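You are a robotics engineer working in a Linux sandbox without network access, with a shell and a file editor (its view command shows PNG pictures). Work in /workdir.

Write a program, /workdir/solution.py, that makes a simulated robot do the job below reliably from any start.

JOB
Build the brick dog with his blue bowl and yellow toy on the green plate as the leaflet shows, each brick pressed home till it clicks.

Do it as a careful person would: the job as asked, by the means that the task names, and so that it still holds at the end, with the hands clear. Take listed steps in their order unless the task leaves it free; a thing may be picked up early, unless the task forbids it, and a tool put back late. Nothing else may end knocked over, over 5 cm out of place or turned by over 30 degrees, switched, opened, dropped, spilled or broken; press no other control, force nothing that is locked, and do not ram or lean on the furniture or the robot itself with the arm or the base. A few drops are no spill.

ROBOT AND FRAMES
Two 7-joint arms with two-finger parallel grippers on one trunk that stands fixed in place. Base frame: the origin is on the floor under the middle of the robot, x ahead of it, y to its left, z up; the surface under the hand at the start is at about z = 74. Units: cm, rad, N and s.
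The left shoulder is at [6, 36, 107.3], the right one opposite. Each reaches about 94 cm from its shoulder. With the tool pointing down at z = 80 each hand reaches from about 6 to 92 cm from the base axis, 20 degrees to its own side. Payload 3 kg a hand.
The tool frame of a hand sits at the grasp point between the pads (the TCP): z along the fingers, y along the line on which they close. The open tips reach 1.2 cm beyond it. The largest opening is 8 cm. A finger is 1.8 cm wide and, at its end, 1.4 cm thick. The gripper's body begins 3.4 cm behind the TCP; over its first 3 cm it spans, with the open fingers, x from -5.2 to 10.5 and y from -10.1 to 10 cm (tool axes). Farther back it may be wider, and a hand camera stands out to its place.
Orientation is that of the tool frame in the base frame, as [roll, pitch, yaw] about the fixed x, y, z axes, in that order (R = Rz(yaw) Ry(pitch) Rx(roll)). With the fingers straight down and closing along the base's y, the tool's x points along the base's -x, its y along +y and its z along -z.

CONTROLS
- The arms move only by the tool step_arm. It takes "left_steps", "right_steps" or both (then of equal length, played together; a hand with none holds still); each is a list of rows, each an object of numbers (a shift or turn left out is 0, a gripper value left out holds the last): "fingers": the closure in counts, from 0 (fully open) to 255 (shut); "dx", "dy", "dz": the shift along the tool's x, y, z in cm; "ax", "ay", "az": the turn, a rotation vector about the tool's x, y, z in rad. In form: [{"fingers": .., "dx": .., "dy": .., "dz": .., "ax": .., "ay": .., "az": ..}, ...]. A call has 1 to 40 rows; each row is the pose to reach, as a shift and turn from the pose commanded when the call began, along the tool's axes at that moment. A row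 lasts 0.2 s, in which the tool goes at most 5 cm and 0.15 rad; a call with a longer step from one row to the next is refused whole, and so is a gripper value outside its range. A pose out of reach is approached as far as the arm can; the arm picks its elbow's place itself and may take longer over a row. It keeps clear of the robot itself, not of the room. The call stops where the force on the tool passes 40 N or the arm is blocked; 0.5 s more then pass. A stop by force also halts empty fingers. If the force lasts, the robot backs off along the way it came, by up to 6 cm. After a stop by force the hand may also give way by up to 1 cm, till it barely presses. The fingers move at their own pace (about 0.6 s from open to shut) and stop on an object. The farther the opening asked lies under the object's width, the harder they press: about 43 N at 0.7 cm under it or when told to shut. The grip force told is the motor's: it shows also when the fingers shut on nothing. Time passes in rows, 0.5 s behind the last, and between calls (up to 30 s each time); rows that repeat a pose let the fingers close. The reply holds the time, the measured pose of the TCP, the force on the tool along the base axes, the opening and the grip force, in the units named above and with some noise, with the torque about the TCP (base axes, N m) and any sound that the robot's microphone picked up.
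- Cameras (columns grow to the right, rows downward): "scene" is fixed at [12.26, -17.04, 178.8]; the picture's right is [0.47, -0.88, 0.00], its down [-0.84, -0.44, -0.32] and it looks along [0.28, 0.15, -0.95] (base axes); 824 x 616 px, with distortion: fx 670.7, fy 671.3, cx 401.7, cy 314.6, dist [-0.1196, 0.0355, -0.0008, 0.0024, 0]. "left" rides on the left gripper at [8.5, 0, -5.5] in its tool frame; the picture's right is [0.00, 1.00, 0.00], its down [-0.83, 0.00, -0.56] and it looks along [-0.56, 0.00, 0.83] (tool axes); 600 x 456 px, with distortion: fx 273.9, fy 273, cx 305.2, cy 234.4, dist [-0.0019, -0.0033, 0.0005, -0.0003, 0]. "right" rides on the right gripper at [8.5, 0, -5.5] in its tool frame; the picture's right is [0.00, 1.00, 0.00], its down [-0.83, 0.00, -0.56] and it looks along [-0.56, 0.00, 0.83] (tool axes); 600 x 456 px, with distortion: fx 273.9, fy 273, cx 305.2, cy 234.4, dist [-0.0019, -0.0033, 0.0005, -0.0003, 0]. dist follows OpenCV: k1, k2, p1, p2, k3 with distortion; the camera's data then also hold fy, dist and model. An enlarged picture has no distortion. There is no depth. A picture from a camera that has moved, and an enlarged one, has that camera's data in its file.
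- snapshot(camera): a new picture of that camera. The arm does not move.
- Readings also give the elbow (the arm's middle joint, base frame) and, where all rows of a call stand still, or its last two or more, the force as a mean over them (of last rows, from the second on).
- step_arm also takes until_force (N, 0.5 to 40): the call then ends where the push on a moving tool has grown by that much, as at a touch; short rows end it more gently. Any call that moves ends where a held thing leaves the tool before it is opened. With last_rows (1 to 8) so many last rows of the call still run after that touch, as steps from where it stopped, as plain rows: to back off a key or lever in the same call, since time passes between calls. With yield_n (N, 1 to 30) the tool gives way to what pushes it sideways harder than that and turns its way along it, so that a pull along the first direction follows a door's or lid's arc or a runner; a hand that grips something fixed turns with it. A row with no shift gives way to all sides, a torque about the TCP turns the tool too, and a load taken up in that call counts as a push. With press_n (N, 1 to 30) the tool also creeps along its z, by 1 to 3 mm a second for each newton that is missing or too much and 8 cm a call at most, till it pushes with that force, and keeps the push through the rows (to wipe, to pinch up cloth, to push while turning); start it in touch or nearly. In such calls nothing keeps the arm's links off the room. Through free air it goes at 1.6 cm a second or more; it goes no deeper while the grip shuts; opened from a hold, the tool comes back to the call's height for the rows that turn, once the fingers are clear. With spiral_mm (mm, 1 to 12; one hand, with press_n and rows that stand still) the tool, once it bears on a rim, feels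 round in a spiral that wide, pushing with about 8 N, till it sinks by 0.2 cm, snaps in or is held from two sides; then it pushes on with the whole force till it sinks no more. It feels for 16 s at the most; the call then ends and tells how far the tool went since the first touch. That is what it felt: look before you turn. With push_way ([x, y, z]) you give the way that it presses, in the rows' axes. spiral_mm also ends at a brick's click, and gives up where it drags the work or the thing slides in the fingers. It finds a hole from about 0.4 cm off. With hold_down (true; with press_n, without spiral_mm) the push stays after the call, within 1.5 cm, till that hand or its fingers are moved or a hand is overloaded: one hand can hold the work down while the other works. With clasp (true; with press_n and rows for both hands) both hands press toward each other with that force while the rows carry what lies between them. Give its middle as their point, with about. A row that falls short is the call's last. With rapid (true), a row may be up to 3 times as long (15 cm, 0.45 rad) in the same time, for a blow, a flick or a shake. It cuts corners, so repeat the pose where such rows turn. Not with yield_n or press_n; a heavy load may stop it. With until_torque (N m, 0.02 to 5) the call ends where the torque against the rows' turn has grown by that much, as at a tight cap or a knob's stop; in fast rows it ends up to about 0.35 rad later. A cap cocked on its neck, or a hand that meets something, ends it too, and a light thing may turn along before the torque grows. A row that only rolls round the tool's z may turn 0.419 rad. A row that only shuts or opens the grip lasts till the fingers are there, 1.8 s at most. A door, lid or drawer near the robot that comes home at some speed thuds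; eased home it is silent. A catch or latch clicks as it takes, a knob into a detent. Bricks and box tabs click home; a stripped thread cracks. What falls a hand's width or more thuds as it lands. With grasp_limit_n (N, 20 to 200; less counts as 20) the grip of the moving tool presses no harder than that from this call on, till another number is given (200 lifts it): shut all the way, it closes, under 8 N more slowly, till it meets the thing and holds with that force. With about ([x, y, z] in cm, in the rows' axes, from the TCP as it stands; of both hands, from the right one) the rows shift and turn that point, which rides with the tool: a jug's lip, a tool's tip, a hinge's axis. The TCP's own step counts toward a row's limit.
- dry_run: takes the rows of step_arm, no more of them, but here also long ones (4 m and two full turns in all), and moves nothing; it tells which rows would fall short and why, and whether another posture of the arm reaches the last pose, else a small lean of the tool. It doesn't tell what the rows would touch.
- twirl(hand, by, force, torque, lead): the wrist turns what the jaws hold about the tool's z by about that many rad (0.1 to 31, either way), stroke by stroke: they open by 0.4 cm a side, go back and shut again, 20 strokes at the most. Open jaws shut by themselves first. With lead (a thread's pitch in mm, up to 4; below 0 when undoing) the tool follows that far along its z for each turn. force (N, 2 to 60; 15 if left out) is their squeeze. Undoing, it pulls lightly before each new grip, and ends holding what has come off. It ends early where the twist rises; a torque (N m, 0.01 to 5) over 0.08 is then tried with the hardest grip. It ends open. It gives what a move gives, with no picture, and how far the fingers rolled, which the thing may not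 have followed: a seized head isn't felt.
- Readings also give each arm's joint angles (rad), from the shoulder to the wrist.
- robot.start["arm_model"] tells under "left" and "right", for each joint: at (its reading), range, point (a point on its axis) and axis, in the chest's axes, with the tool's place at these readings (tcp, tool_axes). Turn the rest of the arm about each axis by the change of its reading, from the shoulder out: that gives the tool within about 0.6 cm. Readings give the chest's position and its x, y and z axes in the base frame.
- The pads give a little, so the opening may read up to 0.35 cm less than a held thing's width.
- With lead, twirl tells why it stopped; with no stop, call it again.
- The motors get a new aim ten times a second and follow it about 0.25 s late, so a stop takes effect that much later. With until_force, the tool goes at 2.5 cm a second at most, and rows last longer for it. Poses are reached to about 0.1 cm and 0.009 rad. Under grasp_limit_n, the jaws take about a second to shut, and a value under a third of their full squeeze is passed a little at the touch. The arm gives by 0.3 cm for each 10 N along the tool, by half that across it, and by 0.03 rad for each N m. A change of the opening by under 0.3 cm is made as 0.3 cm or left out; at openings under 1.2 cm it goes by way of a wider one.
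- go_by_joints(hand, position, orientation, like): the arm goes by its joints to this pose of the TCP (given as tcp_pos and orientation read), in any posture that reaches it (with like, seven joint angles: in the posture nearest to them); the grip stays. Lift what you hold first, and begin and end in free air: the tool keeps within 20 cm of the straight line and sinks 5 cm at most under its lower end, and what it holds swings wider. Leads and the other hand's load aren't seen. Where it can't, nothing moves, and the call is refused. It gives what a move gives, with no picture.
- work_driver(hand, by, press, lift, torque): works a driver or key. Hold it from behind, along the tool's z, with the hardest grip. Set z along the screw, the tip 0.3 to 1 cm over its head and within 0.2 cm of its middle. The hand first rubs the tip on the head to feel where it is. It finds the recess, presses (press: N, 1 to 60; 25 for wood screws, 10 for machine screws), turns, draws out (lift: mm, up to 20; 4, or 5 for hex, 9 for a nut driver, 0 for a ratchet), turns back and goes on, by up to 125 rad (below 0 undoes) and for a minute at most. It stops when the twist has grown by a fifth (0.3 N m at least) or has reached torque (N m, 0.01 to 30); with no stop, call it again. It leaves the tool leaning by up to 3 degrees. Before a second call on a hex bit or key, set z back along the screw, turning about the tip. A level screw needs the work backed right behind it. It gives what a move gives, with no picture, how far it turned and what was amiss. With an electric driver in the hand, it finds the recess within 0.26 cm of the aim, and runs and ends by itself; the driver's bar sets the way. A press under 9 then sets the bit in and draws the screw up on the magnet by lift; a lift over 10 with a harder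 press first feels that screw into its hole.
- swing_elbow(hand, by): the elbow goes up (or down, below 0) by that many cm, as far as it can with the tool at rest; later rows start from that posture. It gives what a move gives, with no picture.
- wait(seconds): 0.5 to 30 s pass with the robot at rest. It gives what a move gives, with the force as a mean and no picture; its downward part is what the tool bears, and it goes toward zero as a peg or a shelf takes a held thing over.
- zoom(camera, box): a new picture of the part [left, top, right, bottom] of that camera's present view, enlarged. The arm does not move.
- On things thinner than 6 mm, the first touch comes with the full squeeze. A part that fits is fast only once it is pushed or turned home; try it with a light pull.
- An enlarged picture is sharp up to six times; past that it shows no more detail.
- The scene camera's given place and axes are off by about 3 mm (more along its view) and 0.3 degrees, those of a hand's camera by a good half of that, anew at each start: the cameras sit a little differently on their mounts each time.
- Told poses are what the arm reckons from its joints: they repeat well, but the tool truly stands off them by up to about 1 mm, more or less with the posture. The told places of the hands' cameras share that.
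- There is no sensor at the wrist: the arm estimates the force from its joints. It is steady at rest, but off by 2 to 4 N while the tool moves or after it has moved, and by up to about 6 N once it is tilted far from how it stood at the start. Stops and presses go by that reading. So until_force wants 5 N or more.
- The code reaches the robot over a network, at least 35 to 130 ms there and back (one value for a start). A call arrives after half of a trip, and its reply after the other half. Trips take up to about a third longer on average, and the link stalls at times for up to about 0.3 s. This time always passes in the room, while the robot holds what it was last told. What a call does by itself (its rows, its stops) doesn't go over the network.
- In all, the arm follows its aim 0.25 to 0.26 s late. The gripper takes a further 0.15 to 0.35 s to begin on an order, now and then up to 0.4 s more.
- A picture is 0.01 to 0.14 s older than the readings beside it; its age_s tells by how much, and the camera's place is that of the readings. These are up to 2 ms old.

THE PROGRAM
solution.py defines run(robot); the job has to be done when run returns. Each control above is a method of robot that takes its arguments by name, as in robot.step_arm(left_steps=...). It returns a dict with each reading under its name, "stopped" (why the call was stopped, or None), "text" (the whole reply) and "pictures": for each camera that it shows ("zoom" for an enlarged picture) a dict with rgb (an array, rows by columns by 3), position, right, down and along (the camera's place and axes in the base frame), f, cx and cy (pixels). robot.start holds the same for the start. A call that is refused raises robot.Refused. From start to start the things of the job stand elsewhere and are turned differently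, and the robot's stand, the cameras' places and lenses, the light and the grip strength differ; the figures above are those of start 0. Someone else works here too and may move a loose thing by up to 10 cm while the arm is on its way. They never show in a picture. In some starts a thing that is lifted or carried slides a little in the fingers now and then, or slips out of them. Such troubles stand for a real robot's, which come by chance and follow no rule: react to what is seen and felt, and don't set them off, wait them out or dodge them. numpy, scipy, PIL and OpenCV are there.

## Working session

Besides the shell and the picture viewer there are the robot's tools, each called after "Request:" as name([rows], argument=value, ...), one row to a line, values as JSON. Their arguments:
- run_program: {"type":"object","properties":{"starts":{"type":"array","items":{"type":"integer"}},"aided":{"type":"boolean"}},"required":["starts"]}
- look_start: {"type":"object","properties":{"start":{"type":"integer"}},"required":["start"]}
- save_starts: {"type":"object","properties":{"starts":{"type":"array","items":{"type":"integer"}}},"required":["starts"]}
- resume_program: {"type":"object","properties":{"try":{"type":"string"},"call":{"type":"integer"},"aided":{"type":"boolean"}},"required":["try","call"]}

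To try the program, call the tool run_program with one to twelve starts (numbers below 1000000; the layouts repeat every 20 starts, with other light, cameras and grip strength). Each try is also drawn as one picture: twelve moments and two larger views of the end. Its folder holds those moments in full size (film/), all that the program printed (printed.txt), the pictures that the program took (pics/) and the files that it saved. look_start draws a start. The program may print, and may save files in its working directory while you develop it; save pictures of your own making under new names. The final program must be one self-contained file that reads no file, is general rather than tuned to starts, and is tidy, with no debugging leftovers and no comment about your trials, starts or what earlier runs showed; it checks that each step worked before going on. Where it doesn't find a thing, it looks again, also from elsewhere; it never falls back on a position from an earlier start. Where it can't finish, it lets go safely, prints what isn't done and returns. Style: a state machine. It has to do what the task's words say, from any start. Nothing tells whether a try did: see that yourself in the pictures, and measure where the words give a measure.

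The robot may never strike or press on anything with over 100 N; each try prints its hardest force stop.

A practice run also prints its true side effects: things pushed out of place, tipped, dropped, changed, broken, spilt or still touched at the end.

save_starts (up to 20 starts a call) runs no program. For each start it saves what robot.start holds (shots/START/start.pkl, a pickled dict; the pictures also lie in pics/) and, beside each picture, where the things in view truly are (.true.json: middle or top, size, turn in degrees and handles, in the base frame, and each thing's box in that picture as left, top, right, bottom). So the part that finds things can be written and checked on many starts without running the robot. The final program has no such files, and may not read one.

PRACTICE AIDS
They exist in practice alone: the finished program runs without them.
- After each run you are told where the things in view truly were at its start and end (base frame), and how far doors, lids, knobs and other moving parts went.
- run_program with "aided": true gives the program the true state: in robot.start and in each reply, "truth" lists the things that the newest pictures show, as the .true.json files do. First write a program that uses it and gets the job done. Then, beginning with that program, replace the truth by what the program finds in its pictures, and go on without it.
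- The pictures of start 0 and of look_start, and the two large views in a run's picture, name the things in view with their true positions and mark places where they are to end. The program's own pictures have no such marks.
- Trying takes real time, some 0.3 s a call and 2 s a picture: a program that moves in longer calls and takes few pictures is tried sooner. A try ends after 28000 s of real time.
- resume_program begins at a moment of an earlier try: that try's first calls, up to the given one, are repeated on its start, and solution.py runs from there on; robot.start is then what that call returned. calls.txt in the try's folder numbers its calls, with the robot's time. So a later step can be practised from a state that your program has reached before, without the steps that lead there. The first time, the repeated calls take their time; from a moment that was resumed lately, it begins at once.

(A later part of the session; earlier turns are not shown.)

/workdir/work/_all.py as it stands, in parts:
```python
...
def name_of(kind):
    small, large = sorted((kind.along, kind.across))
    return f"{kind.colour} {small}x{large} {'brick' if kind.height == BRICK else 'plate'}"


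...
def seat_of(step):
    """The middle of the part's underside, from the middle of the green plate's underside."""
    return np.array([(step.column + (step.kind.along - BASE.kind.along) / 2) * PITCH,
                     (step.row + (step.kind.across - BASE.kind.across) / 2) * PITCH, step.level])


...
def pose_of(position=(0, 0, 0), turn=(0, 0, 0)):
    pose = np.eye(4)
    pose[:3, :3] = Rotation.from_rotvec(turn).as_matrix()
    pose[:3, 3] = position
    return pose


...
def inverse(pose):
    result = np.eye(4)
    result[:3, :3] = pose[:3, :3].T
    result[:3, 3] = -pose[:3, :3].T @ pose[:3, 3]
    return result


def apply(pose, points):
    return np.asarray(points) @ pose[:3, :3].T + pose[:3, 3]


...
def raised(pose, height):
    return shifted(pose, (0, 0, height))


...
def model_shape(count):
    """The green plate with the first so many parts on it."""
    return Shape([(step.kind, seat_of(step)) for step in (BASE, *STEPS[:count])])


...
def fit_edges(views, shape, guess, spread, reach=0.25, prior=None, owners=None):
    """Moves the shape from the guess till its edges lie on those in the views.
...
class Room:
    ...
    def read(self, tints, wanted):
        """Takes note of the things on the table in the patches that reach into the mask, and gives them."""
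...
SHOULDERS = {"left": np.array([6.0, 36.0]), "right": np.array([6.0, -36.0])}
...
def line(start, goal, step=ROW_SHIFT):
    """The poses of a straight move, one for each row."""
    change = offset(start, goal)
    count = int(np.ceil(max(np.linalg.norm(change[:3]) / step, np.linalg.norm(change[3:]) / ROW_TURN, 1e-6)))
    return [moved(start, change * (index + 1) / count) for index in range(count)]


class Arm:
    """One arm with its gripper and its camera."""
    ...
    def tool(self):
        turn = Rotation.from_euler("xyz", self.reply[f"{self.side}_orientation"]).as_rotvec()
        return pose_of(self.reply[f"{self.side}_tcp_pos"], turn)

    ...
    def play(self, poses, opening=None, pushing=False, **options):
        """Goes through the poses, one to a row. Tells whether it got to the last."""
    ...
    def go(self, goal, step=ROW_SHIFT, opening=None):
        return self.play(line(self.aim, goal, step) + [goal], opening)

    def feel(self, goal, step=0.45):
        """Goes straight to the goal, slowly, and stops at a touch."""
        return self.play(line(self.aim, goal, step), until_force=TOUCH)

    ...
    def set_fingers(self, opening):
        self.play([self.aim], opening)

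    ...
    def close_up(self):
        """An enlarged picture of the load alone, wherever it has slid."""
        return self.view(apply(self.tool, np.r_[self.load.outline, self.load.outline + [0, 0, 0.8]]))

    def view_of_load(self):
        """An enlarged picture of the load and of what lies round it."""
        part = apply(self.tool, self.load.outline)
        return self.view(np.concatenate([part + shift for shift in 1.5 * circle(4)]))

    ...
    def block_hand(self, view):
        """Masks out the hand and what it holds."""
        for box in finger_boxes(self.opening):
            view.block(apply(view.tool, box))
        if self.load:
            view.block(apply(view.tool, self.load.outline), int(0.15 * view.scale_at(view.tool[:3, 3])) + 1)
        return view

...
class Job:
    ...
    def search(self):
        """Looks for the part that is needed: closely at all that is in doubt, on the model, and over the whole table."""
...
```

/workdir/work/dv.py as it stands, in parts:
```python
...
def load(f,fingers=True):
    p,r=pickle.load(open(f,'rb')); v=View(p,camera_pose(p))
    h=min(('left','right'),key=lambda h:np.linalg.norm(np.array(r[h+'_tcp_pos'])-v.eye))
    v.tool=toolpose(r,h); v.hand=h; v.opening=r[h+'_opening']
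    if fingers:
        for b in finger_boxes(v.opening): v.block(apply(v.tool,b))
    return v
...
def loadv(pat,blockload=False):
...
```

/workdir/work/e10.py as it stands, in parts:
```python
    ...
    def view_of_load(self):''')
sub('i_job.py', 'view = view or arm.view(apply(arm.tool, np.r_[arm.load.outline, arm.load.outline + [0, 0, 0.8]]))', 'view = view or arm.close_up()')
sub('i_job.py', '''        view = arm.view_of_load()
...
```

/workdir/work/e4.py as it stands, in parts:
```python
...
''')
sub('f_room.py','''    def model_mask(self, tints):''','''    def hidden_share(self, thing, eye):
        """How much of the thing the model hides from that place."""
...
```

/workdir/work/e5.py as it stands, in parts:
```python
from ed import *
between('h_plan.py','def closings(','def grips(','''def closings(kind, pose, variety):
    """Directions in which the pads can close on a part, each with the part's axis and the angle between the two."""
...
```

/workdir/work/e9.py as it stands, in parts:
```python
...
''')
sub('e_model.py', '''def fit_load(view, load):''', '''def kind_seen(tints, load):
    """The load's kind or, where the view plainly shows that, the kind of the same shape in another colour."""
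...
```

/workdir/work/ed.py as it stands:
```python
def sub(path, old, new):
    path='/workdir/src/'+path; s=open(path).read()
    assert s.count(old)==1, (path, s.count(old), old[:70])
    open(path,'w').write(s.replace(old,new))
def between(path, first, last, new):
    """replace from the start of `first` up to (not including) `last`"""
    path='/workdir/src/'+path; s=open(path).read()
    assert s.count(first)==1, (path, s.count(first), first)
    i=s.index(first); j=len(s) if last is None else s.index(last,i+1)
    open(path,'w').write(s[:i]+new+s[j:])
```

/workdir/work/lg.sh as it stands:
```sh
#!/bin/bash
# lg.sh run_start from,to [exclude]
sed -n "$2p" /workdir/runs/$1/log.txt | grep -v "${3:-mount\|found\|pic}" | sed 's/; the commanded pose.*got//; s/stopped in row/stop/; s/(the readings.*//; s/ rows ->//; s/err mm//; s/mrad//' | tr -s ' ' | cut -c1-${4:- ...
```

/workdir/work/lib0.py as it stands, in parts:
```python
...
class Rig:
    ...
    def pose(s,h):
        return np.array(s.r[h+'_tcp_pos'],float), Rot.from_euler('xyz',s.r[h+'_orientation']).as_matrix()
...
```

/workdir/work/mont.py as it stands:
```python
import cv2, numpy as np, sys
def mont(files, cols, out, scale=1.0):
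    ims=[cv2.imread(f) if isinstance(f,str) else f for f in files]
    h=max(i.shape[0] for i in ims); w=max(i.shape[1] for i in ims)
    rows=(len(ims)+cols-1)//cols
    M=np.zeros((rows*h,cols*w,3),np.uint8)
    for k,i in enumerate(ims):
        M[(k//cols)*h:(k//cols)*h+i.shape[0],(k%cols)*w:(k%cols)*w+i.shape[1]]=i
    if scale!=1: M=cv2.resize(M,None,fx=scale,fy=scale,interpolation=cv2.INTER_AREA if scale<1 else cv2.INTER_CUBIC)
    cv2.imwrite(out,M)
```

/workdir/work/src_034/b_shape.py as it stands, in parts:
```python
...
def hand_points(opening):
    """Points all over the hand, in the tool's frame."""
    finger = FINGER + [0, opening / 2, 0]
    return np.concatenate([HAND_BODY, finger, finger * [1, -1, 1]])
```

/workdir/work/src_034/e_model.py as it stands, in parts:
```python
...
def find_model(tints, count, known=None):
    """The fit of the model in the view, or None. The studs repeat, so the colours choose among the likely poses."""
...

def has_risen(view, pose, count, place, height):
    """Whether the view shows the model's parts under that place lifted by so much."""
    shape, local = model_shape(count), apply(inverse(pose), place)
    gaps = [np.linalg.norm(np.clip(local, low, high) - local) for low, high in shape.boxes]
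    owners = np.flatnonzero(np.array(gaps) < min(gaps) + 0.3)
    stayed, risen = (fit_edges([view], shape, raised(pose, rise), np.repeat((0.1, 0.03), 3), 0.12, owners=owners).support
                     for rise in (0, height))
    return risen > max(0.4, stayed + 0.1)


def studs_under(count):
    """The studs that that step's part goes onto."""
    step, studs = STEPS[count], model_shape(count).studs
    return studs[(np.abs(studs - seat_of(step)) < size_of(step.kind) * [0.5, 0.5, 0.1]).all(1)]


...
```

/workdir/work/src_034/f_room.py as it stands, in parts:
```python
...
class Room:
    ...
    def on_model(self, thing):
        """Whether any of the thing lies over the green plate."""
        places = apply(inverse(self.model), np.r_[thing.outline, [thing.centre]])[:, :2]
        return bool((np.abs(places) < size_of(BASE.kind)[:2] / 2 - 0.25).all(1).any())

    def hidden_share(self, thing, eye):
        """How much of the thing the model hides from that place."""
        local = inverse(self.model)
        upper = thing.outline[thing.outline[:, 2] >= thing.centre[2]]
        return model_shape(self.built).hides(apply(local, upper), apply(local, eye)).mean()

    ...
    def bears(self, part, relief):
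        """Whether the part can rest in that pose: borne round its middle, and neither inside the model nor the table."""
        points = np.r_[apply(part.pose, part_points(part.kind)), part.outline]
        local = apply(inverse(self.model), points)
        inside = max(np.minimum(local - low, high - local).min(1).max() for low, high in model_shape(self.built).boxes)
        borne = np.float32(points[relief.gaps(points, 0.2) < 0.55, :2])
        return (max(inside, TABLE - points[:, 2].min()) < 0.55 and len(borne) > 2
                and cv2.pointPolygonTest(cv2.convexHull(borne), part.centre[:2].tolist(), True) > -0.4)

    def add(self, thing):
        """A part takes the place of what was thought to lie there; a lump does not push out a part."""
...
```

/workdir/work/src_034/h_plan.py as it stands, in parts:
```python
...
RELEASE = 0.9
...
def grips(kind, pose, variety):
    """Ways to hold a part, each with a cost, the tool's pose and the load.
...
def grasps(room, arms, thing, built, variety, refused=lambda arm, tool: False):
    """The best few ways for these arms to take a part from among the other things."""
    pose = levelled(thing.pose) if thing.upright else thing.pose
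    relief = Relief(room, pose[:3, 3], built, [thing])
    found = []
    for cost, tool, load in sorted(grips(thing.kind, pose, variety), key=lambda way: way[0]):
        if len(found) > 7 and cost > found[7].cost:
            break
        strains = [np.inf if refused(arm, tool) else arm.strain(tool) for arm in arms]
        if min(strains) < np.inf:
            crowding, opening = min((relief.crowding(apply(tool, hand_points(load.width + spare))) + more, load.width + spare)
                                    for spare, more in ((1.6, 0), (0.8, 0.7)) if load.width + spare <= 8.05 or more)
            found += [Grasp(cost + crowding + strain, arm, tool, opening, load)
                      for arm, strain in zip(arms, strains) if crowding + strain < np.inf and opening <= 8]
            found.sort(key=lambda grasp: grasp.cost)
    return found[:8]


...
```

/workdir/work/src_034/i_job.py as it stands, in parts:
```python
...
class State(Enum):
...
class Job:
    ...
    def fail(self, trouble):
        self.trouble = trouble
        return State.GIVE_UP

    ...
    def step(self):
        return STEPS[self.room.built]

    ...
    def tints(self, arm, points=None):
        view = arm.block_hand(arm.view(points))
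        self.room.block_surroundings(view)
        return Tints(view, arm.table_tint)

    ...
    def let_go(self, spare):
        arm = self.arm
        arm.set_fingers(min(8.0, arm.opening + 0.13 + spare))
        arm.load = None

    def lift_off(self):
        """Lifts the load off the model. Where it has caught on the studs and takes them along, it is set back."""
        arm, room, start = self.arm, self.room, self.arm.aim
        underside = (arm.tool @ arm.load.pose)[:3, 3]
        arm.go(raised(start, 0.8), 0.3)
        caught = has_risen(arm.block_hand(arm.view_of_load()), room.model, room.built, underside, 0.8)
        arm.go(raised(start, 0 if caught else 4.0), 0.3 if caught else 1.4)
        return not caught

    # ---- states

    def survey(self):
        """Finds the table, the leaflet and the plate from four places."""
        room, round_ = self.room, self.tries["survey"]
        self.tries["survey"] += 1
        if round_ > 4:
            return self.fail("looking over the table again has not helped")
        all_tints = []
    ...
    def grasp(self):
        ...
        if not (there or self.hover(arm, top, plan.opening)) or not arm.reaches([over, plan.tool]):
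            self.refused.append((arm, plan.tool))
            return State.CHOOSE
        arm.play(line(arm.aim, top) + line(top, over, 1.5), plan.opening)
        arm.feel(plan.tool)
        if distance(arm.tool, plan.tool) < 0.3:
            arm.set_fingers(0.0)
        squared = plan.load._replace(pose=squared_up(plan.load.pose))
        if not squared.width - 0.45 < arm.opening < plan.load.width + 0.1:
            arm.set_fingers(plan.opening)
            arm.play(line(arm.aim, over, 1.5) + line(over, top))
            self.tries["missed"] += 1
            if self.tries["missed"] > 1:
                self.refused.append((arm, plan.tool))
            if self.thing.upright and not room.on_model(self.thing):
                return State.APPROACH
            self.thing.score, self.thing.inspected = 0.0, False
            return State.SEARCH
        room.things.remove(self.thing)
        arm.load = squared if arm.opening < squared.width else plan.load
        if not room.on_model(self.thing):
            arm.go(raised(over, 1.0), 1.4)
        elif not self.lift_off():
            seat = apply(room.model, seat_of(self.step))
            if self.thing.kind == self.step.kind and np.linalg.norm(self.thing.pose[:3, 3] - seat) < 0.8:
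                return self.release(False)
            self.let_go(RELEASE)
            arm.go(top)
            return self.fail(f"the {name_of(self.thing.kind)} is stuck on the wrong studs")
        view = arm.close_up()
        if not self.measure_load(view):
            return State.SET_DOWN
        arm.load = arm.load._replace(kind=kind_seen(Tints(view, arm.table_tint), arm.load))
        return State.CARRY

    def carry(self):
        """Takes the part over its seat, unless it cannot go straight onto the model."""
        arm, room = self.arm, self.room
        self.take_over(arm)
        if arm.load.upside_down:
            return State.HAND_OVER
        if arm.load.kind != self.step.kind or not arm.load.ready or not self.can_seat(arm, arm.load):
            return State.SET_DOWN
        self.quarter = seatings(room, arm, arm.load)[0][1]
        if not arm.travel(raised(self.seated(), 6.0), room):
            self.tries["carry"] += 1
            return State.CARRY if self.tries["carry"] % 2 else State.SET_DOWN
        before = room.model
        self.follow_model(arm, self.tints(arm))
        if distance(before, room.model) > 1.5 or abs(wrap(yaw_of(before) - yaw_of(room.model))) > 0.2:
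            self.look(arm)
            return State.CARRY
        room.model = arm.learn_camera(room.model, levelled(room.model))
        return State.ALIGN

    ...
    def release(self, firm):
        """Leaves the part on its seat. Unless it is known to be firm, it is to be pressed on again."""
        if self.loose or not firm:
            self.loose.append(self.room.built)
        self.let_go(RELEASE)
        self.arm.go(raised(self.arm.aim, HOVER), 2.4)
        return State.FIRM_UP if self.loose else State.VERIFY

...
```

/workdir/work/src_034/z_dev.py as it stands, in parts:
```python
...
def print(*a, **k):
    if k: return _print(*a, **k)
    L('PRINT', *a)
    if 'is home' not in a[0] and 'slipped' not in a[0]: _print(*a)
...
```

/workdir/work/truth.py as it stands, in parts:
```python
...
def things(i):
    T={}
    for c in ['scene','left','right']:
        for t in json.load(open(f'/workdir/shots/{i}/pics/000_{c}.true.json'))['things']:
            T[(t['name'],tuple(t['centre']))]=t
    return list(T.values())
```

```bash
cd /workdir && cat src/b_shape.py src/c_view.py work/dv.py
```

```text
# ---------------------------------------------------------------- shapes

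def circle(count):
    angles = (np.arange(count) + 0.5) * 2 * np.pi / count
    return np.c_[np.cos(angles), np.sin(angles), np.zeros(count)]


class Shape:
    """Parts joined to one body, with points along the edges that a camera can see."""

    def __init__(self, parts, with_underside=False):
        self.boxes, studs, samples = [], [], []
        for index, (kind, seat) in enumerate(parts):
            low, high = seat + box_of(kind)[0] + [0, 0, PLAY], seat + box_of(kind)[1]
            self.boxes.append((low, high))
            studs.append(self._grid(kind.along, kind.across) + seat + [0, 0, kind.height])
            details = [self._rings(studs[-1] + [0, 0, STUD_HEIGHT - rounding], radius)
                       for radius, rounding in ((HOLE_RADIUS, 0), (STUD_RADIUS, 0.015))]
            if with_underside:
                tubes = self._grid(kind.along - 1, kind.across - 1) + seat + [0, 0, PLAY]
                details += [self._rings(tubes, radius) for radius in (STUD_RADIUS, TUBE_RADIUS)]
                details += self._box_edges(low + [WALL, WALL, 0], (high - low - 2 * WALL) * [1, 1, 0])
            for is_detail, edges in enumerate((self._box_edges(low, high - low), details)):
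                samples += [np.c_[points, tangents, np.tile((index, is_detail), (len(points), 1))] for points, tangents in edges]
        self.studs = np.concatenate(studs)
        samples = np.concatenate(samples)
        self.points, self.tangents = samples[:, :3], samples[:, 3:6]
        self.owner, self.is_detail = samples[:, 6].astype(int), samples[:, 7] > 0
        tops = self.studs[:, None] + circle(8) * STUD_RADIUS + [0, 0, STUD_HEIGHT - 0.02]
        self.outline = np.concatenate([*(corners_of(*box) for box in self.boxes), tops.reshape(-1, 3)])

    @staticmethod
    def _grid(columns, rows):
        places = [[i - (columns - 1) / 2, j - (rows - 1) / 2, 0] for i in range(columns) for j in range(rows)]
        return np.reshape(places, (-1, 3)) * PITCH

    @staticmethod
    def _rings(centres, radius):
        spokes = circle(14)
        return (centres[:, None] + spokes * radius).reshape(-1, 3), np.tile(np.cross([0, 0, 1], spokes), (len(centres), 1))

    @staticmethod
    def _box_edges(low, size):
        for way in np.eye(3)[size > 0]:
            count = max(3, int(size @ way / 0.16))
            run = np.outer((np.arange(count) + 0.5) / count, size * way)
            for corner in np.unique(corners_of(low, low + size * (1 - way)), axis=0):
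                yield corner + run, np.tile(way, (count, 1))

    def hides(self, points, eye):
        """Which of the points the body hides from the eye; all in the body's frame."""
        rays = eye - points
        rays[np.abs(rays) < 1e-9] = 1e-9
        hidden = np.zeros(len(points), bool)
        for low, high in self.boxes:
            a, b = (low + 0.008 - points) / rays, (high - 0.008 - points) / rays
            hidden |= np.maximum(np.minimum(a, b).max(1), 0) < np.minimum(np.maximum(a, b).min(1), 1)
        left = np.flatnonzero(~hidden)
        start, ray = points[left, None], rays[left, None]
        a = (self.studs[:, 2] - start[..., 2]) / ray[..., 2]
        b = a + (STUD_HEIGHT - 0.02) / ray[..., 2]
        first, last = np.maximum(np.minimum(a, b), 0), np.minimum(np.maximum(a, b), 1)
        to_stud = self.studs[:, :2] - start[..., :2]
        nearest = np.clip((to_stud * ray[..., :2]).sum(-1) / (ray[..., :2] ** 2).sum(-1), first, last)
        miss = np.linalg.norm(to_stud - nearest[..., None] * ray[..., :2], axis=-1)
        hidden[left] = ((first < last) & (miss < STUD_RADIUS)).any(1)
        return hidden


@lru_cache(maxsize=None)
def part_shape(kind):
    return Shape([(kind, np.zeros(3))], with_underside=True)


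@lru_cache(maxsize=None)
def model_shape(count):
    """The green plate with the first so many parts on it."""
    return Shape([(step.kind, seat_of(step)) for step in (BASE, *STEPS[:count])])


def finger_boxes(opening):
    """The palm, the pads and the links between them, as boxes in the tool's frame."""
    half = opening / 2
    yield corners_of((-2.5, -10.5, -5.0), (2.6, 10.5, -3.15))
    for side in (-1, 1):
        yield corners_of((-1.0, side * (half - 0.12), -0.6), (0.95, side * (half + 1.6), 1.22))
        yield corners_of((-1.05, side * (half + 0.6), -1.6), (1.05, side * (half + 2.1), 0.0))
        yield corners_of((-1.15, side * (half + 0.4), -3.4), (1.15, side * (half + 2.8), -1.2))


def box_points(low, high, step=0.7):
    """Points all over the faces of a box."""
    axes = [np.linspace(a, b, int(abs(b - a) / step) + 2) for a, b in zip(low, high)]
    grid = np.stack(np.meshgrid(*axes, indexing="ij"), -1)
    outer = np.ones(grid.shape[:3], bool)
    outer[1:-1, 1:-1, 1:-1] = False
    return grid[outer]


@lru_cache(maxsize=None)
def part_points(kind):
    return box_points(*box_of(kind), 0.4)


HAND_BODY = np.concatenate([
    box_points((-2.4, -10.3, -7.0), (2.4, 10.3, -3.4)),
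    box_points((-3.3, -10.3, -11.0), (3.3, 10.3, -7.0), 1.5),
    box_points((-5.3, -1.9, -8.0), (-2.4, 1.9, -4.0)),
    box_points((2.4, -1.5, -10.0), (10.8, 1.5, -4.3)),
    *(circle(40) * radius + [0, 0, z] for radius, z in ((10.0, -11.0), (10.0, -16.0), (7.0, -22.0))),
])
FINGERTIP = 1.2
FINGER = np.concatenate([
    box_points((-0.9, 0.0, -0.4), (0.9, 1.4, FINGERTIP), 0.45),
    box_points((-0.9, 0.0, -1.1), (0.9, 2.0, -0.7), 0.45),
    box_points((-1.1, 1.0, -3.4), (1.1, 2.6, -1.5)),
])


def hand_points(opening):
    """Points all over the hand, in the tool's frame."""
    finger = FINGER + [0, opening / 2, 0]
    return np.concatenate([HAND_BODY, finger, finger * [1, -1, 1]])


# ---------------------------------------------------------------- pictures

class View:
    """A picture without distortion, with the pose of its camera and a mask of what is not to be used."""

    def __init__(self, picture, pose):
        rgb = np.ascontiguousarray(picture["rgb"])
        self.focal, self.middle = float(picture["f"]), np.array([picture["cx"], picture["cy"]], float)
        if picture.get("dist") is not None:
            ideal = np.array([[self.focal, 0, self.middle[0]], [0, self.focal, self.middle[1]], [0, 0, 1]])
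            lens = ideal.copy()
            lens[1, 1] = picture.get("fy", self.focal)
            maps = cv2.initUndistortRectifyMap(lens, np.asarray(picture["dist"], float), None, ideal,
                                               rgb.shape[1::-1], cv2.CV_32FC1)
            rgb = cv2.remap(rgb, *maps, cv2.INTER_LINEAR, borderMode=cv2.BORDER_REPLICATE)
        self.rgb, self.pose = rgb, pose
        self.size = np.array(rgb.shape[1::-1])
        self.blocked = np.zeros(rgb.shape[:2], np.uint8)
        # Shapes, each with its pose, that may stand in front of what is looked for.
        self.covers = []
        self.smooth = cv2.GaussianBlur(rgb.astype(np.float32), (0, 0), 0.9)

    @property
    def eye(self):
        return self.pose[:3, 3]

    def project(self, points):
        local = apply(inverse(self.pose), points)
        return self.middle + self.focal * local[..., :2] / np.maximum(local[..., 2:], 0.5)

    def on_level(self, pixels, z):
        """Where the rays through these pixels meet a level plane."""
        flat = (np.asarray(pixels, float) - self.middle) / self.focal
        rays = np.concatenate([flat, np.ones_like(flat[..., :1])], -1) @ self.pose[:3, :3].T
        return self.eye + rays * (z - self.eye[2]) / np.minimum(rays[..., 2:], -0.02)

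    def scale_at(self, point):
        """Pixels to a centimetre at that point."""
        return self.focal / max(1.0, self.depths(point))

    def silhouette(self, points, grow=0):
        mask = np.zeros_like(self.blocked)
        hull = cv2.convexHull(np.clip(self.project(points), -60000, 60000).astype(np.float32))
        hull = np.round(hull * 8).astype(np.int32)
        cv2.fillConvexPoly(mask, hull, 1, shift=3)
        if grow:
            cv2.polylines(mask, [hull], True, 1, 2 * grow + 1, shift=3)
        return mask

    def depths(self, points):
        return apply(inverse(self.pose), points)[..., 2]

    def silhouette_ahead(self, corners, grow=0):
        """The silhouette of a convex body that may reach behind the camera."""
        depths = self.depths(corners) - 4.0
        ahead, behind = depths > 0, depths <= 0
        shares = depths[ahead, None] / (depths[ahead, None] - depths[behind])
        cuts = corners[ahead, None] + shares[..., None] * (corners[behind] - corners[ahead, None])
        points = np.concatenate([corners[ahead], cuts.reshape(-1, 3)])
        return self.silhouette(points, grow) if len(points) > 2 else np.zeros_like(self.blocked)

    def block(self, points, grow=2):
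        self.blocked |= self.silhouette(points, grow)

    def shows(self, pixels, margin=3):
        inside = ((pixels >= margin) & (pixels < self.size - 1 - margin)).all(-1)
        columns, rows = np.moveaxis(np.clip(np.round(pixels), 0, self.size - 1).astype(int), -1, 0)
        return inside & (self.blocked[rows, columns] == 0)

    def shows_whole(self, mask):
        """Whether next to nothing of the patch can be cut off."""
        wider = cv2.dilate(np.pad(np.uint8(mask), 4), np.ones((7, 7), np.uint8))
        return self.shows(pixels_of(wider > cv2.erode(wider, None)) - 4, 0).mean() > 0.9

    def sample(self, image, pixels):
        return cv2.remap(image, pixels.astype(np.float32), None, cv2.INTER_LINEAR, borderMode=cv2.BORDER_REPLICATE)


def camera_pose(picture):
    pose = np.eye(4)
    axes = np.column_stack([picture["right"], picture["down"], picture["along"]])
    pose[:3, :3] = Rotation.from_matrix(axes).as_matrix()
    pose[:3, 3] = picture["position"]
    return pose


# ---------------------------------------------------------------- fitting a shape to the edges in pictures

Fit = namedtuple("Fit", "pose support")


class Edges:
    """The edge points of a shape that one view shows."""

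    def __init__(self, view, shape, pose, owners=None, most=1500):
        self.view = view
        chosen = np.flatnonzero(view.shows(view.project(apply(pose, shape.points))))
        if owners is not None:
            chosen = chosen[np.isin(shape.owner[chosen], owners)]
        chosen = chosen[~shape.hides(shape.points[chosen], apply(inverse(pose), view.eye))]
        count = len(chosen)
        for cover, place in view.covers:
            chosen = chosen[~cover.hides(apply(inverse(place) @ pose, shape.points[chosen]), apply(inverse(place), view.eye))]
        self.uncovered = len(chosen) / max(1, count)
        if len(chosen) > most:
            chosen = chosen[np.linspace(0, len(chosen) - 1, most).astype(int)]
        self.points, self.tangents = shape.points[chosen], shape.tangents[chosen]
        self.is_detail = shape.is_detail[chosen]
        self.scale = view.scale_at(apply(pose, self.points.mean(0))) if len(chosen) else 1.0

    def project(self, pose):
        """The points in the picture and the normals of their edges."""
        pixels = self.view.project(apply(pose, self.points))
        way = self.view.project(apply(pose, self.points + 0.01 * self.tangents)) - pixels
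        way /= np.maximum(np.linalg.norm(way, axis=1, keepdims=True), 1e-9)
        return pixels, way[:, ::-1] * [1, -1]

    def slopes(self, pixels, normals, reach):
        """How steeply the colour changes along each normal, from -reach to reach pixels, and the grain there."""
        steps = np.arange(-reach - 1, reach + 2)
        profile = self.view.sample(self.view.smooth, pixels[:, None] + steps[:, None] * normals[:, None])
        return np.linalg.norm(profile[:, 2:] - profile[:, :-2], axis=-1), 2.0 + 0.02 * profile[:, 1:-1].mean(-1)

    def match(self, pixels, normals, width):
        """For each point the distance to the likeliest edge within about that width, and its strength."""
        reach = int(np.ceil(2.2 * width)) + 1
        slopes, grain = self.slopes(pixels, normals, reach)
        steps = np.arange(-reach + 1, reach)
        inner = slopes[:, 1:-1]
        peaks = inner / grain[:, 1:-1] * ((inner >= slopes[:, :-2]) & (inner > slopes[:, 2:]))
        best = (np.sqrt(peaks) * np.exp(-0.5 * (steps / width) ** 2)).argmax(1)
        rows = np.arange(len(best))
        before, at, after = (slopes[rows, best + k] for k in range(3))
        between = np.clip(0.5 * (before - after) / np.minimum(before - 2 * at + after, -1e-6), -0.5, 0.5)
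        strength = peaks[rows, best]
        return steps[best] + between, np.clip((strength - 0.8) / 2.5, 0, 1)

    def jacobian(self, pose, pixels, normals):
        return np.column_stack([
            ((self.view.project(apply(moved(pose, 1e-4 * unit), self.points)) - pixels) * normals).sum(1) / 1e-4
            for unit in np.eye(6)])

    def agreement(self, pose):
        """For each point, from 0 to 1, how plainly the picture has an edge there."""
        tolerance = max(1.0, 0.035 * self.scale)
        miss, strength = self.match(*self.project(pose), 1.5 * tolerance)
        return strength * np.exp(-0.5 * (miss / tolerance) ** 2)


def fit_edges(views, shape, guess, spread, reach=0.25, prior=None, owners=None):
    """Moves the shape from the guess till its edges lie on those in the views.

    spread: how far the pose may stand off the prior (the guess by default), along and about its own axes.
    """
    pose, prior = guess, guess if prior is None else prior
    stiffness = np.diag(1 / np.square(spread))
    sets = []
    for round_, width in enumerate(np.geomspace(reach, 0.025, 8)):
        if round_ in (0, 4):
            sets = [edges for edges in (Edges(view, shape, pose, owners) for view in views) if len(edges.points) > 10]
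        if not sets:
            return Fit(guess, 0.0)
        slopes, misses, strengths, widths = [], [], [], []
        for edges in sets:
            pixels, normals = edges.project(pose)
            in_pixels = max(1.2, width * edges.scale)
            miss, strength = edges.match(pixels, normals, in_pixels)
            slopes.append(edges.jacobian(pose, pixels, normals))
            misses.append(miss)
            strengths.append(strength)
            widths.append(np.full(len(miss), in_pixels))
        slopes, misses, strengths, widths = map(np.concatenate, (slopes, misses, strengths, widths))
        away, change = offset(prior, pose), np.zeros(6)
        for _ in range(4):
            weights = strengths / (1 + ((misses - slopes @ change) / (0.5 * widths)) ** 2) ** 2 / widths ** 2 / 4
            information = slopes.T @ (slopes * weights[:, None])
            change = np.linalg.solve(information + stiffness, slopes.T @ (weights * misses) - stiffness @ away)
        pose = moved(pose, change)
    return Fit(pose, float(np.concatenate([edges.agreement(pose) for edges in sets]).mean()))


import glob,pickle,sys
_src=''.join(open(f).read() for f in sorted(glob.glob('/workdir/src/[a-y]_*.py')))
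open('/workdir/work/_all.py','w').write(_src)
exec(compile(_src,'/workdir/work/_all.py','exec'),globals())
from mont import mont
np.set_printoptions(precision=3,suppress=True,linewidth=160)
def toolpose(r,h):
    T=np.eye(4);T[:3,:3]=Rotation.from_euler('xyz',r[h+'_orientation']).as_matrix();T[:3,3]=r[h+'_tcp_pos'];return T
def load(f,fingers=True):
    p,r=pickle.load(open(f,'rb')); v=View(p,camera_pose(p))
    h=min(('left','right'),key=lambda h:np.linalg.norm(np.array(r[h+'_tcp_pos'])-v.eye))
    v.tool=toolpose(r,h); v.hand=h; v.opening=r[h+'_opening']
    if fingers:
        for b in finger_boxes(v.opening): v.block(apply(v.tool,b))
    return v
def draw(v,items,k=1,gamma=0.7,blocked=True):
    im=(255*(v.rgb[...,::-1]/255.)**gamma).astype(np.uint8)
    im=cv2.resize(im,None,fx=k,fy=k,interpolation=cv2.INTER_CUBIC)
    if blocked:
        cs,_=cv2.findContours(cv2.resize(v.blocked,None,fx=k,fy=k,interpolation=cv2.INTER_NEAREST),cv2.RETR_LIST,cv2.CHAIN_APPROX_NONE); cv2.drawContours(im,cs,-1,(255,0,255),1)
    for shape,pose in items:
        e=Edges(v,shape,pose,most=4000)
        if not len(e.points): continue
        px,_=e.project(pose); ag=e.agreement(pose)
        for p,a in zip(px,ag): cv2.circle(im,tuple(np.round(((p+.5)*k-.5)*8).astype(int)),8,(0,int(255*min(1,a*1.5)),int(255*min(1,2-2*a))),-1,cv2.LINE_AA,3)
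    return im
def kindof(t): return t and Kind(*t)
def loadv(pat,blockload=False):
    f=sorted(glob.glob('/workdir/runs/'+pat+'*.pkl'))[0]
    d=pickle.load(open(f,'rb')); rgb=cv2.imread(f[:-4]+'.png')[...,::-1]; T=d['told']
    v=View(dict(rgb=rgb,f=d['f'],cx=d['middle'][0],cy=d['middle'][1],right=T[:3,0],down=T[:3,1],along=T[:3,2],position=T[:3,3]),T@d['correction'])
    v.tool=d['tool'];v.d=d;v.name=f.split('/')[-2][4:]+' '+f.split('/')[-1][:-4]
    for b in finger_boxes(d['opening']): v.block(apply(v.tool,b))
    v.load=d['load'] and Load(Kind(*d['load'][0]),d['load'][1])
    R=v.room=Room();R.table,R.leaflet,R.model,R.built=d['table'],d['leaflet'],d['model'],d['built']
    R.things=[Thing(kindof(k),p,o) for k,p,o in d['things']]
    if blockload and v.load: v.block(apply(v.tool@v.load.pose,part_shape(v.load.kind).outline),int(0.15*v.scale_at(v.tool[:3,3]))+1)
    return v
def show(pats,cols=3,scale=1,over=True,gamma=.6,out='m0.png'):
    ims=[]
    for p in pats:
        v=loadv(p);items=[]
        if over and v.load: items.append((part_shape(v.load.kind),v.tool@v.load.pose))
        im=draw(v,items,gamma=gamma,blocked=False);cv2.putText(im,v.name,(4,16),0,.55,(0,255,255),1,cv2.LINE_AA);ims.append(im)
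    mont(ims,cols,'/workdir/work/'+out,scale)
```

```bash
cd /workdir/work && cat > t40.py <<'E'
from dv import *
import re,sys
# all has_risen cases
for f in sorted(glob.glob('/workdir/runs/03[034]_start*/log.txt')+glob.glob('/workdir/runs/02[5-9]_start*/log.txt')):
    L=open(f).read().split('\n')
    for i,l in enumerate(L):
        if ' risen ' in l:
            name=L[i-1].split()[-1]; run=f.split('/')[-2]
            try: v=loadv(run+'/'+name,True)
            except Exception as e: print(run,name,'no');continue
            R=v.room; place=(v.tool@v.load.pose)[:3,3]-[0,0,.8]
            shape,local=model_shape(R.built),apply(inverse(R.model),place)
            gaps=[np.linalg.norm(np.clip(local,lo,hi)-local) for lo,hi in shape.boxes]
            owners=np.flatnonzero(np.array(gaps)<min(gaps)+.3)
            s=[fit_edges([v],shape,raised(R.model,r),np.repeat((0.1,0.03),3),0.12,owners=owners).support for r in (0,.8)]
            a=[fit_edges([v],shape,raised(R.model,r),np.repeat((0.1,0.03),3),0.12).support for r in (0,.8)]
            print(run,name,l.split()[-1],owners,np.round(s,2),np.round(a,2))
E
python t40.py
```

```text
025_start0 v062_1_GRASP_z False [0] [0.93 0.38] [0.93 0.38]
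025_start0 v083_2_GRASP_z False [0] [0.92 0.41] [0.92 0.41]
025_start0 v097_3_GRASP_z False [0] [0.56 0.33] [0.55 0.33]
026_start1 v039_0_GRASP_z False [0] [0.68 0.43] [0.68 0.43]
026_start1 v074_2_GRASP_z False [0] [0.55 0.38] [0.49 0.28]
026_start10 v049_1_GRASP_z False [0] [0.59 0.35] [0.88 0.34]
026_start11 v167_12_GRASP_z False [0] [0.82 0.26] [0.85 0.35]
026_start11 v218_15_GRASP_z False [5] [0.77 0.  ] [0.91 0.33]
026_start11 v256_16_GRASP_z False [0] [0.76 0.21] [0.82 0.37]
026_start13 v047_1_GRASP_z False [0] [0.61 0.36] [0.62 0.36]
026_start13 v158_10_GRASP_z False [8 9] [0.85 0.37] [0.84 0.37]
026_start3 v058_2_GRASP_z False [0] [0.89 0.25] [0.9  0.25]
026_start3 v157_11_GRASP_z False [0] [0. 0.] [0.89 0.23]
026_start8 v231_14_GRASP_z False [12 14] [0.24 0.32] [0.28 0.28]
030_start26 v086_4_RESEAT_z False [4] [0.52 0.4 ] [0.45 0.3 ]
030_start30 v173_13_RESEAT_z True [12] [0.32 0.43] [0.32 0.44]
030_start30 v207_13_RESEAT_z False [12] [0.92 0.42] [0.88 0.32]
030_start31 v162_14_RESEAT_z False [13] [0.46 0.44] [0.32 0.24]
030_start31 v175_14_RESEAT_z False [13] [0.48 0.41] [0.34 0.24]
030_start31 v195_14_RESEAT_z False [13] [0.53 0.41] [0.34 0.23]
030_start31 v213_14_RESEAT_z False [13] [0.51 0.37] [0.35 0.2 ]
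030_start38 v037_0_GRASP_z False [0] [0.96 0.34] [0.96 0.34]
030_start38 v075_3_RESEAT_z False [0] [0.62 0.33] [0.56 0.38]
034_start46 v068_2_GRASP_z False [2] [0.93 0.4 ] [0.88 0.25]
034_start46 v127_6_GRASP_z False [3] [0.9  0.39] [0.9  0.38]
034_start46 v210_11_GRASP_z False [1 6 7] [0.67 0.24] [0.83 0.42]
034_start48 v070_3_GRASP_z False [3] [0. 0.] [0.92 0.21]
034_start49 v044_0_GRASP_z False [0] [0.89 0.28] [0.89 0.28]
034_start49 v084_4_GRASP_z False [0] [0.95 0.36] [0.96 0.37]
034_start49 v138_9_GRASP_z False [5] [0.85 0.79] [0.84 0.29]
034_start49 v188_13_GRASP_z False [0] [0.89 0.44] [0.89 0.38]
034_start50 v057_2_GRASP_z False [0] [0.96 0.37] [0.96 0.37]
034_start50 v094_5_GRASP_z True [1] [0.  0.6] [0.89 0.3 ]
034_start54 v044_0_GRASP_z False [0] [0.94 0.43] [0.94 0.43]
034_start54 v058_0_RESEAT_z True [0] [0.28 0.87] [0.28 0.87]
034_start54 v093_4_GRASP_z False [1] [0.33 0.4 ] [0.23 0.4 ]
034_start54 v216_15_GRASP_z False [0] [0.   0.06] [0.93 0.21]
034_start55 v109_5_GRASP_z False [1] [0. 0.] [0.35 0.29]
034_start58 v079_3_GRASP_z False [0] [0.9  0.14] [0.91 0.25]
034_start58 v111_6_GRASP_z False [3] [0.96 0.32] [0.9  0.41]
034_start58 v166_10_GRASP_z False [7] [0.91 0.42] [0.88 0.31]
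034_start59 v049_1_GRASP_z False [0] [0.93 0.26] [0.93 0.26]
034_start59 v085_4_GRASP_z False [0] [0.95 0.34] [0.94 0.35]
```

```bash
cd /workdir && work/lg.sh 034_start50 405,470 "mount" 170
```

```text
 276.3 DROP brown 2x8 plate at [-3.8 1.8 9. ] speed 16
 279.7 r 1 [ 54.4 -20.25 82.99] h70 [ 0.2 0.2 -0.2] [ 2 0 -1] F [-2.2, -1.5, 0.0] o 0.0 j-0.3/0.2/-1.1 
 279.7 PRINT The brown 2x8 plate has slipped out of the fingers.
 279.7 RECOVER 5 brown 2x8 plate
 281.4 r 6 [ 54.39 -20.26 92. ] h70 [-0.5 0.3 -0.2] [ 2 0 -1] F [0.3, 0.8, -2.0] o 0.0 j-0.3/0.1/-1.0 
 281.4 pic v088_5_RECOVER
 281.4 SCAN 5 brown 2x8 plate
 285.3 r 15 [ 62.79 -17.06 91. ] h177 [-0.1 -0.2 0.8] [-6 -2 0] F [0.3, 0.3, -1.3] o 0.0 j-0.1/0.0/-2.8 
 285.3 pic v089_5_SCAN
 285.3 pic v090_5_SCAN_z
 285.3 + brown 1x2 brick [59.79 -27.07 74.01 y70.1] 0.63 
 285.3 pic v091_5_SCAN_z
 285.3 model [62.73 -17.12 74.00 y86.8] mm[-0.6 0.5 -0.1] [-1 2 1] sup 0.74
 285.3 model [62.73 -17.12 74.00 y86.8] mm[-0. 0. -0.] [0 0 0] sup 0.74
 285.3 fallen? brown 2x8 plate ('[62.76 -21.00 77.02 y-109.6]', 'up[-0.02 0. 1. ]', '0.81')
 285.3 + brown 2x8 plate [62.76 -21.00 77.02 y-109.6] 0.81 TUMBLED up[-0.02 0. 1. ] 
 285.3 CHOOSE 5 brown 2x8 plate
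 285.3 plan right brown 2x8 plate cost 11.0 ready False cpu 1.5
 285.3 APPROACH 5 brown 2x8 plate
 316.0 r 15 [ 63.54 -18.73 85.3 ] h70 [ 0.2 0.2 -0. ] [ 2 -2 0] F [-0.7, 0.5, -1.2] o 4.74 j-0.4/0.3/-1.2 
 316.0 pic v092_5_APPROACH
 316.0 pic v093_5_APPROACH_z
 316.0 model [62.73 -17.09 73.99 y86.7] mm[ 0.3 0.1 -0. ] [ 1 0 -2] sup 0.69
 316.0 fallen? brown 2x8 plate ('[62.73 -20.97 76.97 y70.3]', 'up[-0.02 0. 1. ]', '0.89')
 316.0 + brown 2x8 plate [62.73 -20.97 76.97 y70.3] 0.89 TUMBLED up[-0.02 0. 1. ] 
 316.0 GRASP 5 brown 2x8 plate
 326.7 r 3 [ 63.48 -18.69 81.26] h70 [ 0. -0.3 0.4] [-3 2 -4] F [-1.3, 0.2, -1.2] o 4.74 j-0.4/0.4/-1.2 
 328.6 r 7 [ 63.52 -18.71 78.26] h70 [ 0.3 0.8 -0.4] [-3 0 -4] F [-1.1, -0.3, 0.5] o 4.74 j-0.4/0.4/-1.2 until
 330.3 r 1 [ 63.49 -18.71 78.28] h70 [-0.6 -0.1 -0. ] [-2 0 4] F [-0.2, -1.4, -0.8] o 3.07 j-0.4/0.4/-1.2 
 331.6 r 4 [ 63.5 -18.69 79.08] h70 [-0.2 -0.4 0.4] [-2 0 3] F [-1.5, 0.9, 0.4] o 3.07 j-0.4/0.4/-1.2 
 331.6 pic v094_5_GRASP_z
 331.6 risen True
 333.0 r 4 [ 63.5 -18.69 78.28] h70 [ 0.2 -0. -0. ] [-2 0 3] F [-0.6, 0.6, -1.0] o 3.07 j-0.4/0.4/-1.2 
 334.0 r 1 [ 63.5 -18.7 78.28] h70 [ 0.1 -0. -0. ] [-2 0 2] F [-0.5, 0.6, -0.9] o 4.06 j-0.4/0.4/-1.2 
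 335.1 r 3 [ 63.48 -18.69 84.26] h70 [0.4 0.1 0.1] [-3 0 3] F [-0.8, -0.1, -2.5] o 4.06 j-0.4/0.3/-1.2 
 335.1 GIVE_UP 5 brown 2x8 plate
 335.1 PRINT Not done, since the brown 2x8 plate is stuck on the wrong studs. Still to go on: brown 2x8 plate, brown 2x4 brick, white 2x2 brick, brown 2x2 brick, black 2x
 338.3 r 13 [ 36. -54. 108.] h-0 [ 0.3 -0.3 0.1] [-2 -7 -2] F [0.2, -1.0, -2.0] o 4.06 j-0.6/-0.5/-0.1 
```

```bash
cd /workdir/work && cat > t41.py <<'E'
import glob,re,numpy as np
S=[]
for f in sorted(glob.glob('/workdir/runs/03[34]_start*/log.txt')):
    L=open(f).read().split('\n')
    for i,l in enumerate(L):
        if re.search(r'pic v\d+_\d+_CARRY$',l.strip()) and 'sup' in L[i+1]:
            S.append((float(L[i+1].split()[-1]),f.split('/')[-2],l.split()[-1]))
S.sort();print(len(S),S[:12]);print(np.percentile([s[0] for s in S],[1,5,25,50,75]))
E
python t41.py
cat > t42.py <<'E'
from dv import *
def sup(v,R,pose,reach=.12): return fit_edges([v],model_shape(R.built),pose,np.repeat((0.1,0.03),3),reach).support
for f in sorted(glob.glob('/workdir/runs/03[034]_start*/log.txt')+glob.glob('/workdir/runs/02[5-9]_start*/log.txt')):
    L=open(f).read().split('\n')
    for i,l in enumerate(L):
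        if ' risen ' in l:
            name=L[i-1].split()[-1]; run=f.split('/')[-2]
            v=loadv(run+'/'+name,True); R=v.room; place=(v.tool@v.load.pose)[:3,3]-[0,0,.8]
            x=apply(inverse(R.model),place)[0]; far=-np.sign(x)*9.58
            def tipped(share):
                a=-share*.8/(x-far)
                return raised(R.model@pose_of((x,0,0))@pose_of(turn=(0,a,0))@pose_of((-x,0,0)),.8)
            s=[sup(v,R,R.model)]+[sup(v,R,tipped(k)) for k in (0,.5,1)]
            if max(s[1:])>s[0]-.25: print(run,name,l.split()[-1],np.round(s,2))
E
python t42.py
```

```text
323 [(0.08, '034_start54', 'v095_4_CARRY'), (0.66, '033_start44', 'v160_13_CARRY'), (0.66, '033_start45', 'v164_14_CARRY'), (0.66, '033_start45', 'v181_16_CARRY'), (0.66, '034_start46', 'v294_16_CARRY'), (0.66, '034_start55', 'v231_15_CARRY'), (0.67, '034_start46', 'v285_15_CARRY'), (0.67, '034_start49', 'v222_16_CARRY'), (0.68, '033_start45', 'v146_12_CARRY'), (0.68, '033_start45', 'v173_15_CARRY'), (0.68, '034_start55', 'v239_16_CARRY'), (0.69, '034_start59', 'v260_16_CARRY')]
[0.66 0.71 0.78 0.82 0.87]
025_start0 v097_3_GRASP_z False [0.55 0.33 0.37 0.36]
026_start1 v039_0_GRASP_z False [0.68 0.43 0.41 0.45]
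026_start1 v074_2_GRASP_z False [0.49 0.28 0.26 0.25]
026_start8 v231_14_GRASP_z False [0.28 0.28 0.26 0.26]
030_start26 v086_4_RESEAT_z False [0.45 0.3  0.3  0.28]
030_start30 v173_13_RESEAT_z True [0.32 0.44 0.52 0.41]
030_start31 v162_14_RESEAT_z False [0.32 0.24 0.2  0.16]
030_start31 v175_14_RESEAT_z False [0.34 0.24 0.2  0.16]
030_start31 v195_14_RESEAT_z False [0.34 0.23 0.18 0.16]
030_start31 v213_14_RESEAT_z False [0.35 0.2  0.19 0.17]
030_start38 v075_3_RESEAT_z False [0.56 0.38 0.36 0.37]
034_start54 v044_0_GRASP_z False [0.94 0.43 0.6  0.74]
034_start54 v058_0_RESEAT_z True [0.28 0.87 0.84 0.72]
034_start54 v093_4_GRASP_z False [0.23 0.4  0.4  0.37]
034_start55 v109_5_GRASP_z False [0.35 0.29 0.27 0.32]
```

```bash
cd /workdir/work && cat ed.py && cat > e60.py <<'E'
from ed import *
between('e_model.py','def has_risen(','def studs_under(','''def has_risen(view, pose, count, height):
    """Whether the view shows the model lifted by so much."""
    stayed, risen = (fit_edges([view], model_shape(count), raised(pose, rise), np.repeat((0.1, 0.03), 3), 0.12).support
                     for rise in (0, height))
    return risen > stayed + 0.08


''')
sub('b_shape.py','''    def hides(self, points, eye):''','''    def depth_of(self, points):
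        """How deep the deepest of the points lies inside the body."""
        return max(np.minimum(points - low, high - points).min(1).max() for low, high in self.boxes)

    def hides(self, points, eye):''')
sub('f_room.py','''        local = apply(inverse(self.model), points)
        inside = max(np.minimum(local - low, high - local).min(1).max() for low, high in model_shape(self.built).boxes)
''','''        inside = model_shape(self.built).depth_of(apply(inverse(self.model), points))
''')
sub('f_room.py','''    def hidden_share(self''','''    def pinches_model(self, tool, width):
        """Whether pads that close on something so wide would take hold of the model too."""
        return model_shape(self.built).depth_of(apply(inverse(self.model) @ tool, hand_points(width - 0.6))) > 0

    def hidden_share(self''')
sub('h_plan.py','''    found = []
    for cost, tool, load in sorted(grips(thing.kind''','''    on_model, found = room.on_model(thing), []
    for cost, tool, load in sorted(grips(thing.kind''')
sub('h_plan.py','''        if min(strains) < np.inf:
''','''        if min(strains) < np.inf and not (on_model and room.pinches_model(tool, load.width)):
''')
between('i_job.py','    def lift_off(self):','    # ---- states','''    def lift_off(self):
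        """Lifts the load off the model. Where the model comes along, both are set back."""
        arm, room, start = self.arm, self.room, self.arm.aim
        arm.go(raised(start, 0.8), 0.3)
        if not has_risen(arm.block_hand(arm.view_of_load()), room.model, room.built, 0.8):
            arm.go(raised(start, 4.0), 1.4)
            fit = find_model(self.tints(arm), room.built, room.model)
            if fit and fit.support > 0.45:
                return True
        arm.feel(start, 0.3)
        return False

''')
sub('i_job.py','''        if not squared.width - 0.45 < arm.opening < plan.load.width + 0.1:
            arm.set_fingers(plan.opening)
            arm.play(line(arm.aim, over, 1.5) + line(over, top))
            self.tries["missed"] += 1
            if self.tries["missed"] > 1:
                self.refused.append((arm, plan.tool))
            if self.thing.upright and not room.on_model(self.thing):
                return State.APPROACH
            self.thing.score, self.thing.inspected = 0.0, False
            return State.SEARCH
        room.things.remove(self.thing)
        arm.load = squared if arm.opening < squared.width else plan.load
        if not room.on_model(self.thing):
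            arm.go(raised(over, 1.0), 1.4)
        elif not self.lift_off():
            seat = apply(room.model, seat_of(self.step))
            if self.thing.kind == self.step.kind and np.linalg.norm(self.thing.pose[:3, 3] - seat) < 0.8:
                return self.release(False)
            self.let_go(RELEASE)
            arm.go(top)
            return self.fail(f"the {name_of(self.thing.kind)} is stuck on the wrong studs")
        view = arm.close_up()
''','''        if not squared.width - 0.45 < arm.opening < plan.load.width + 0.1:
            return self.draw_back(over, top)
        room.things.remove(self.thing)
        arm.load = squared if arm.opening < squared.width else plan.load
        if not room.on_model(self.thing):
            arm.go(raised(over, 1.0), 1.4)
        elif not self.lift_off():
            seat = apply(room.model, seat_of(self.step))
            if self.thing.kind == self.step.kind and np.linalg.norm(self.thing.pose[:3, 3] - seat) < 0.8:
                return self.release(False)
            arm.load = None
            room.add(self.thing)
            self.refused.append((arm, plan.tool))
            return self.draw_back(over, top)
        view = arm.close_up()
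''')
sub('i_job.py','''    def carry(self):
''','''    def draw_back(self, over, top):
        """Leaves the part where it is, to look at it again."""
        arm, plan = self.arm, self.grasp_plan
        arm.set_fingers(plan.opening)
        arm.play(line(arm.aim, over, 1.5) + line(over, top))
        self.tries["missed"] += 1
        if self.tries["missed"] > 1:
            self.refused.append((arm, plan.tool))
        if self.thing.upright and not self.room.on_model(self.thing):
            return State.APPROACH
        self.thing.score, self.thing.inspected = 0.0, False
        return State.SEARCH

    def carry(self):
''')
E
python e60.py && cd .. && ./build.sh && cd work && cat t32.py && python - <<'E'
from dv import *
v=loadv('034_start54/v092');R=v.room
import types
th=[t for t in R.things if t.kind and t.kind.colour=='orange'][0]
arms=[]
for s in ('left','right'):
    a=Arm.__new__(Arm);a.side=s;a.shoulder=SHOULDERS[s];arms.append(a)
th.score=.9
for g in grasps(R,arms,th,R.built,2)[:4]: print(g.arm.side,round(g.cost,1),g.tool[:3,3],g.load.pose[:3,3],g.load.ready,round(g.load.bite,2))
E
```

```text
def sub(path, old, new):
    path='/workdir/src/'+path; s=open(path).read()
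    assert s.count(old)==1, (path, s.count(old), old[:70])
    open(path,'w').write(s.replace(old,new))
def between(path, first, last, new):
    """replace from the start of `first` up to (not including) `last`"""
    path='/workdir/src/'+path; s=open(path).read()
    assert s.count(first)==1, (path, s.count(first), first)
    i=s.index(first); j=len(s) if last is None else s.index(last,i+1)
    open(path,'w').write(s[:i]+new+s[j:])
2399 solution.py
from dv import *
import time
class R_: pass
def arms(v):
    out=[]
    for s in SHOULDERS:
        a=Arm.__new__(Arm); a.side=s; a.shoulder=SHOULDERS[s]; out.append(a)
    return out
for a in sys.argv[1:]:
    run,n,step=a.split(':')
    v=loadv('%s/v%03d_'%(run,int(n)),True); R=v.room; R.block_surroundings(v); t=Tints(v,v.d['tint']); kind=STEPS[int(step)].kind
    R.things=[th for th in R.things if not (th.kind is None or not th.upright or th.kind==kind and R.on_model(th))]
    p=R.fallen(t,kind,t.filled,[]); t0=time.time()
    gs=grasps(R,arms(v),p,R.built,2)
    print(a,'%.2f'%p.score,len(gs),'%.1fs'%(time.time()-t0))
    for g in gs[:2]: print('   %.1f'%g.cost,g.arm.side,'at',apply(inverse(R.model),g.tool[:3,3]).round(1),'z',g.tool[:3,2].round(2),'y',(R.model[:3,:3].T@g.tool[:3,1]).round(2),'open %.1f bite %.2f'%(g.opening,g.load.bite),g.load.pose[:3,3].round(1))
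for k in KINDS:
    g=[x for x in grips(k,flat_pose(50,0,74,0),0)]; print(name_of(k),len(g),'%.2f %.2f'%(g[0][0],g[0][2].bite),end='; ')
right 8.4 [ 42.84  -27.91   76.992] [0.027 0.    1.219] True 0.65
right 14.6 [ 42.828 -27.728  77.088] [0.085 0.    1.416] True 0.45
right 14.7 [ 42.84  -28.014  77.71 ] [-0.788  0.     1.547] False 0.4
right 15.4 [ 42.844 -28.014  77.21 ] [-0.788  0.     1.047] False 0.66
```

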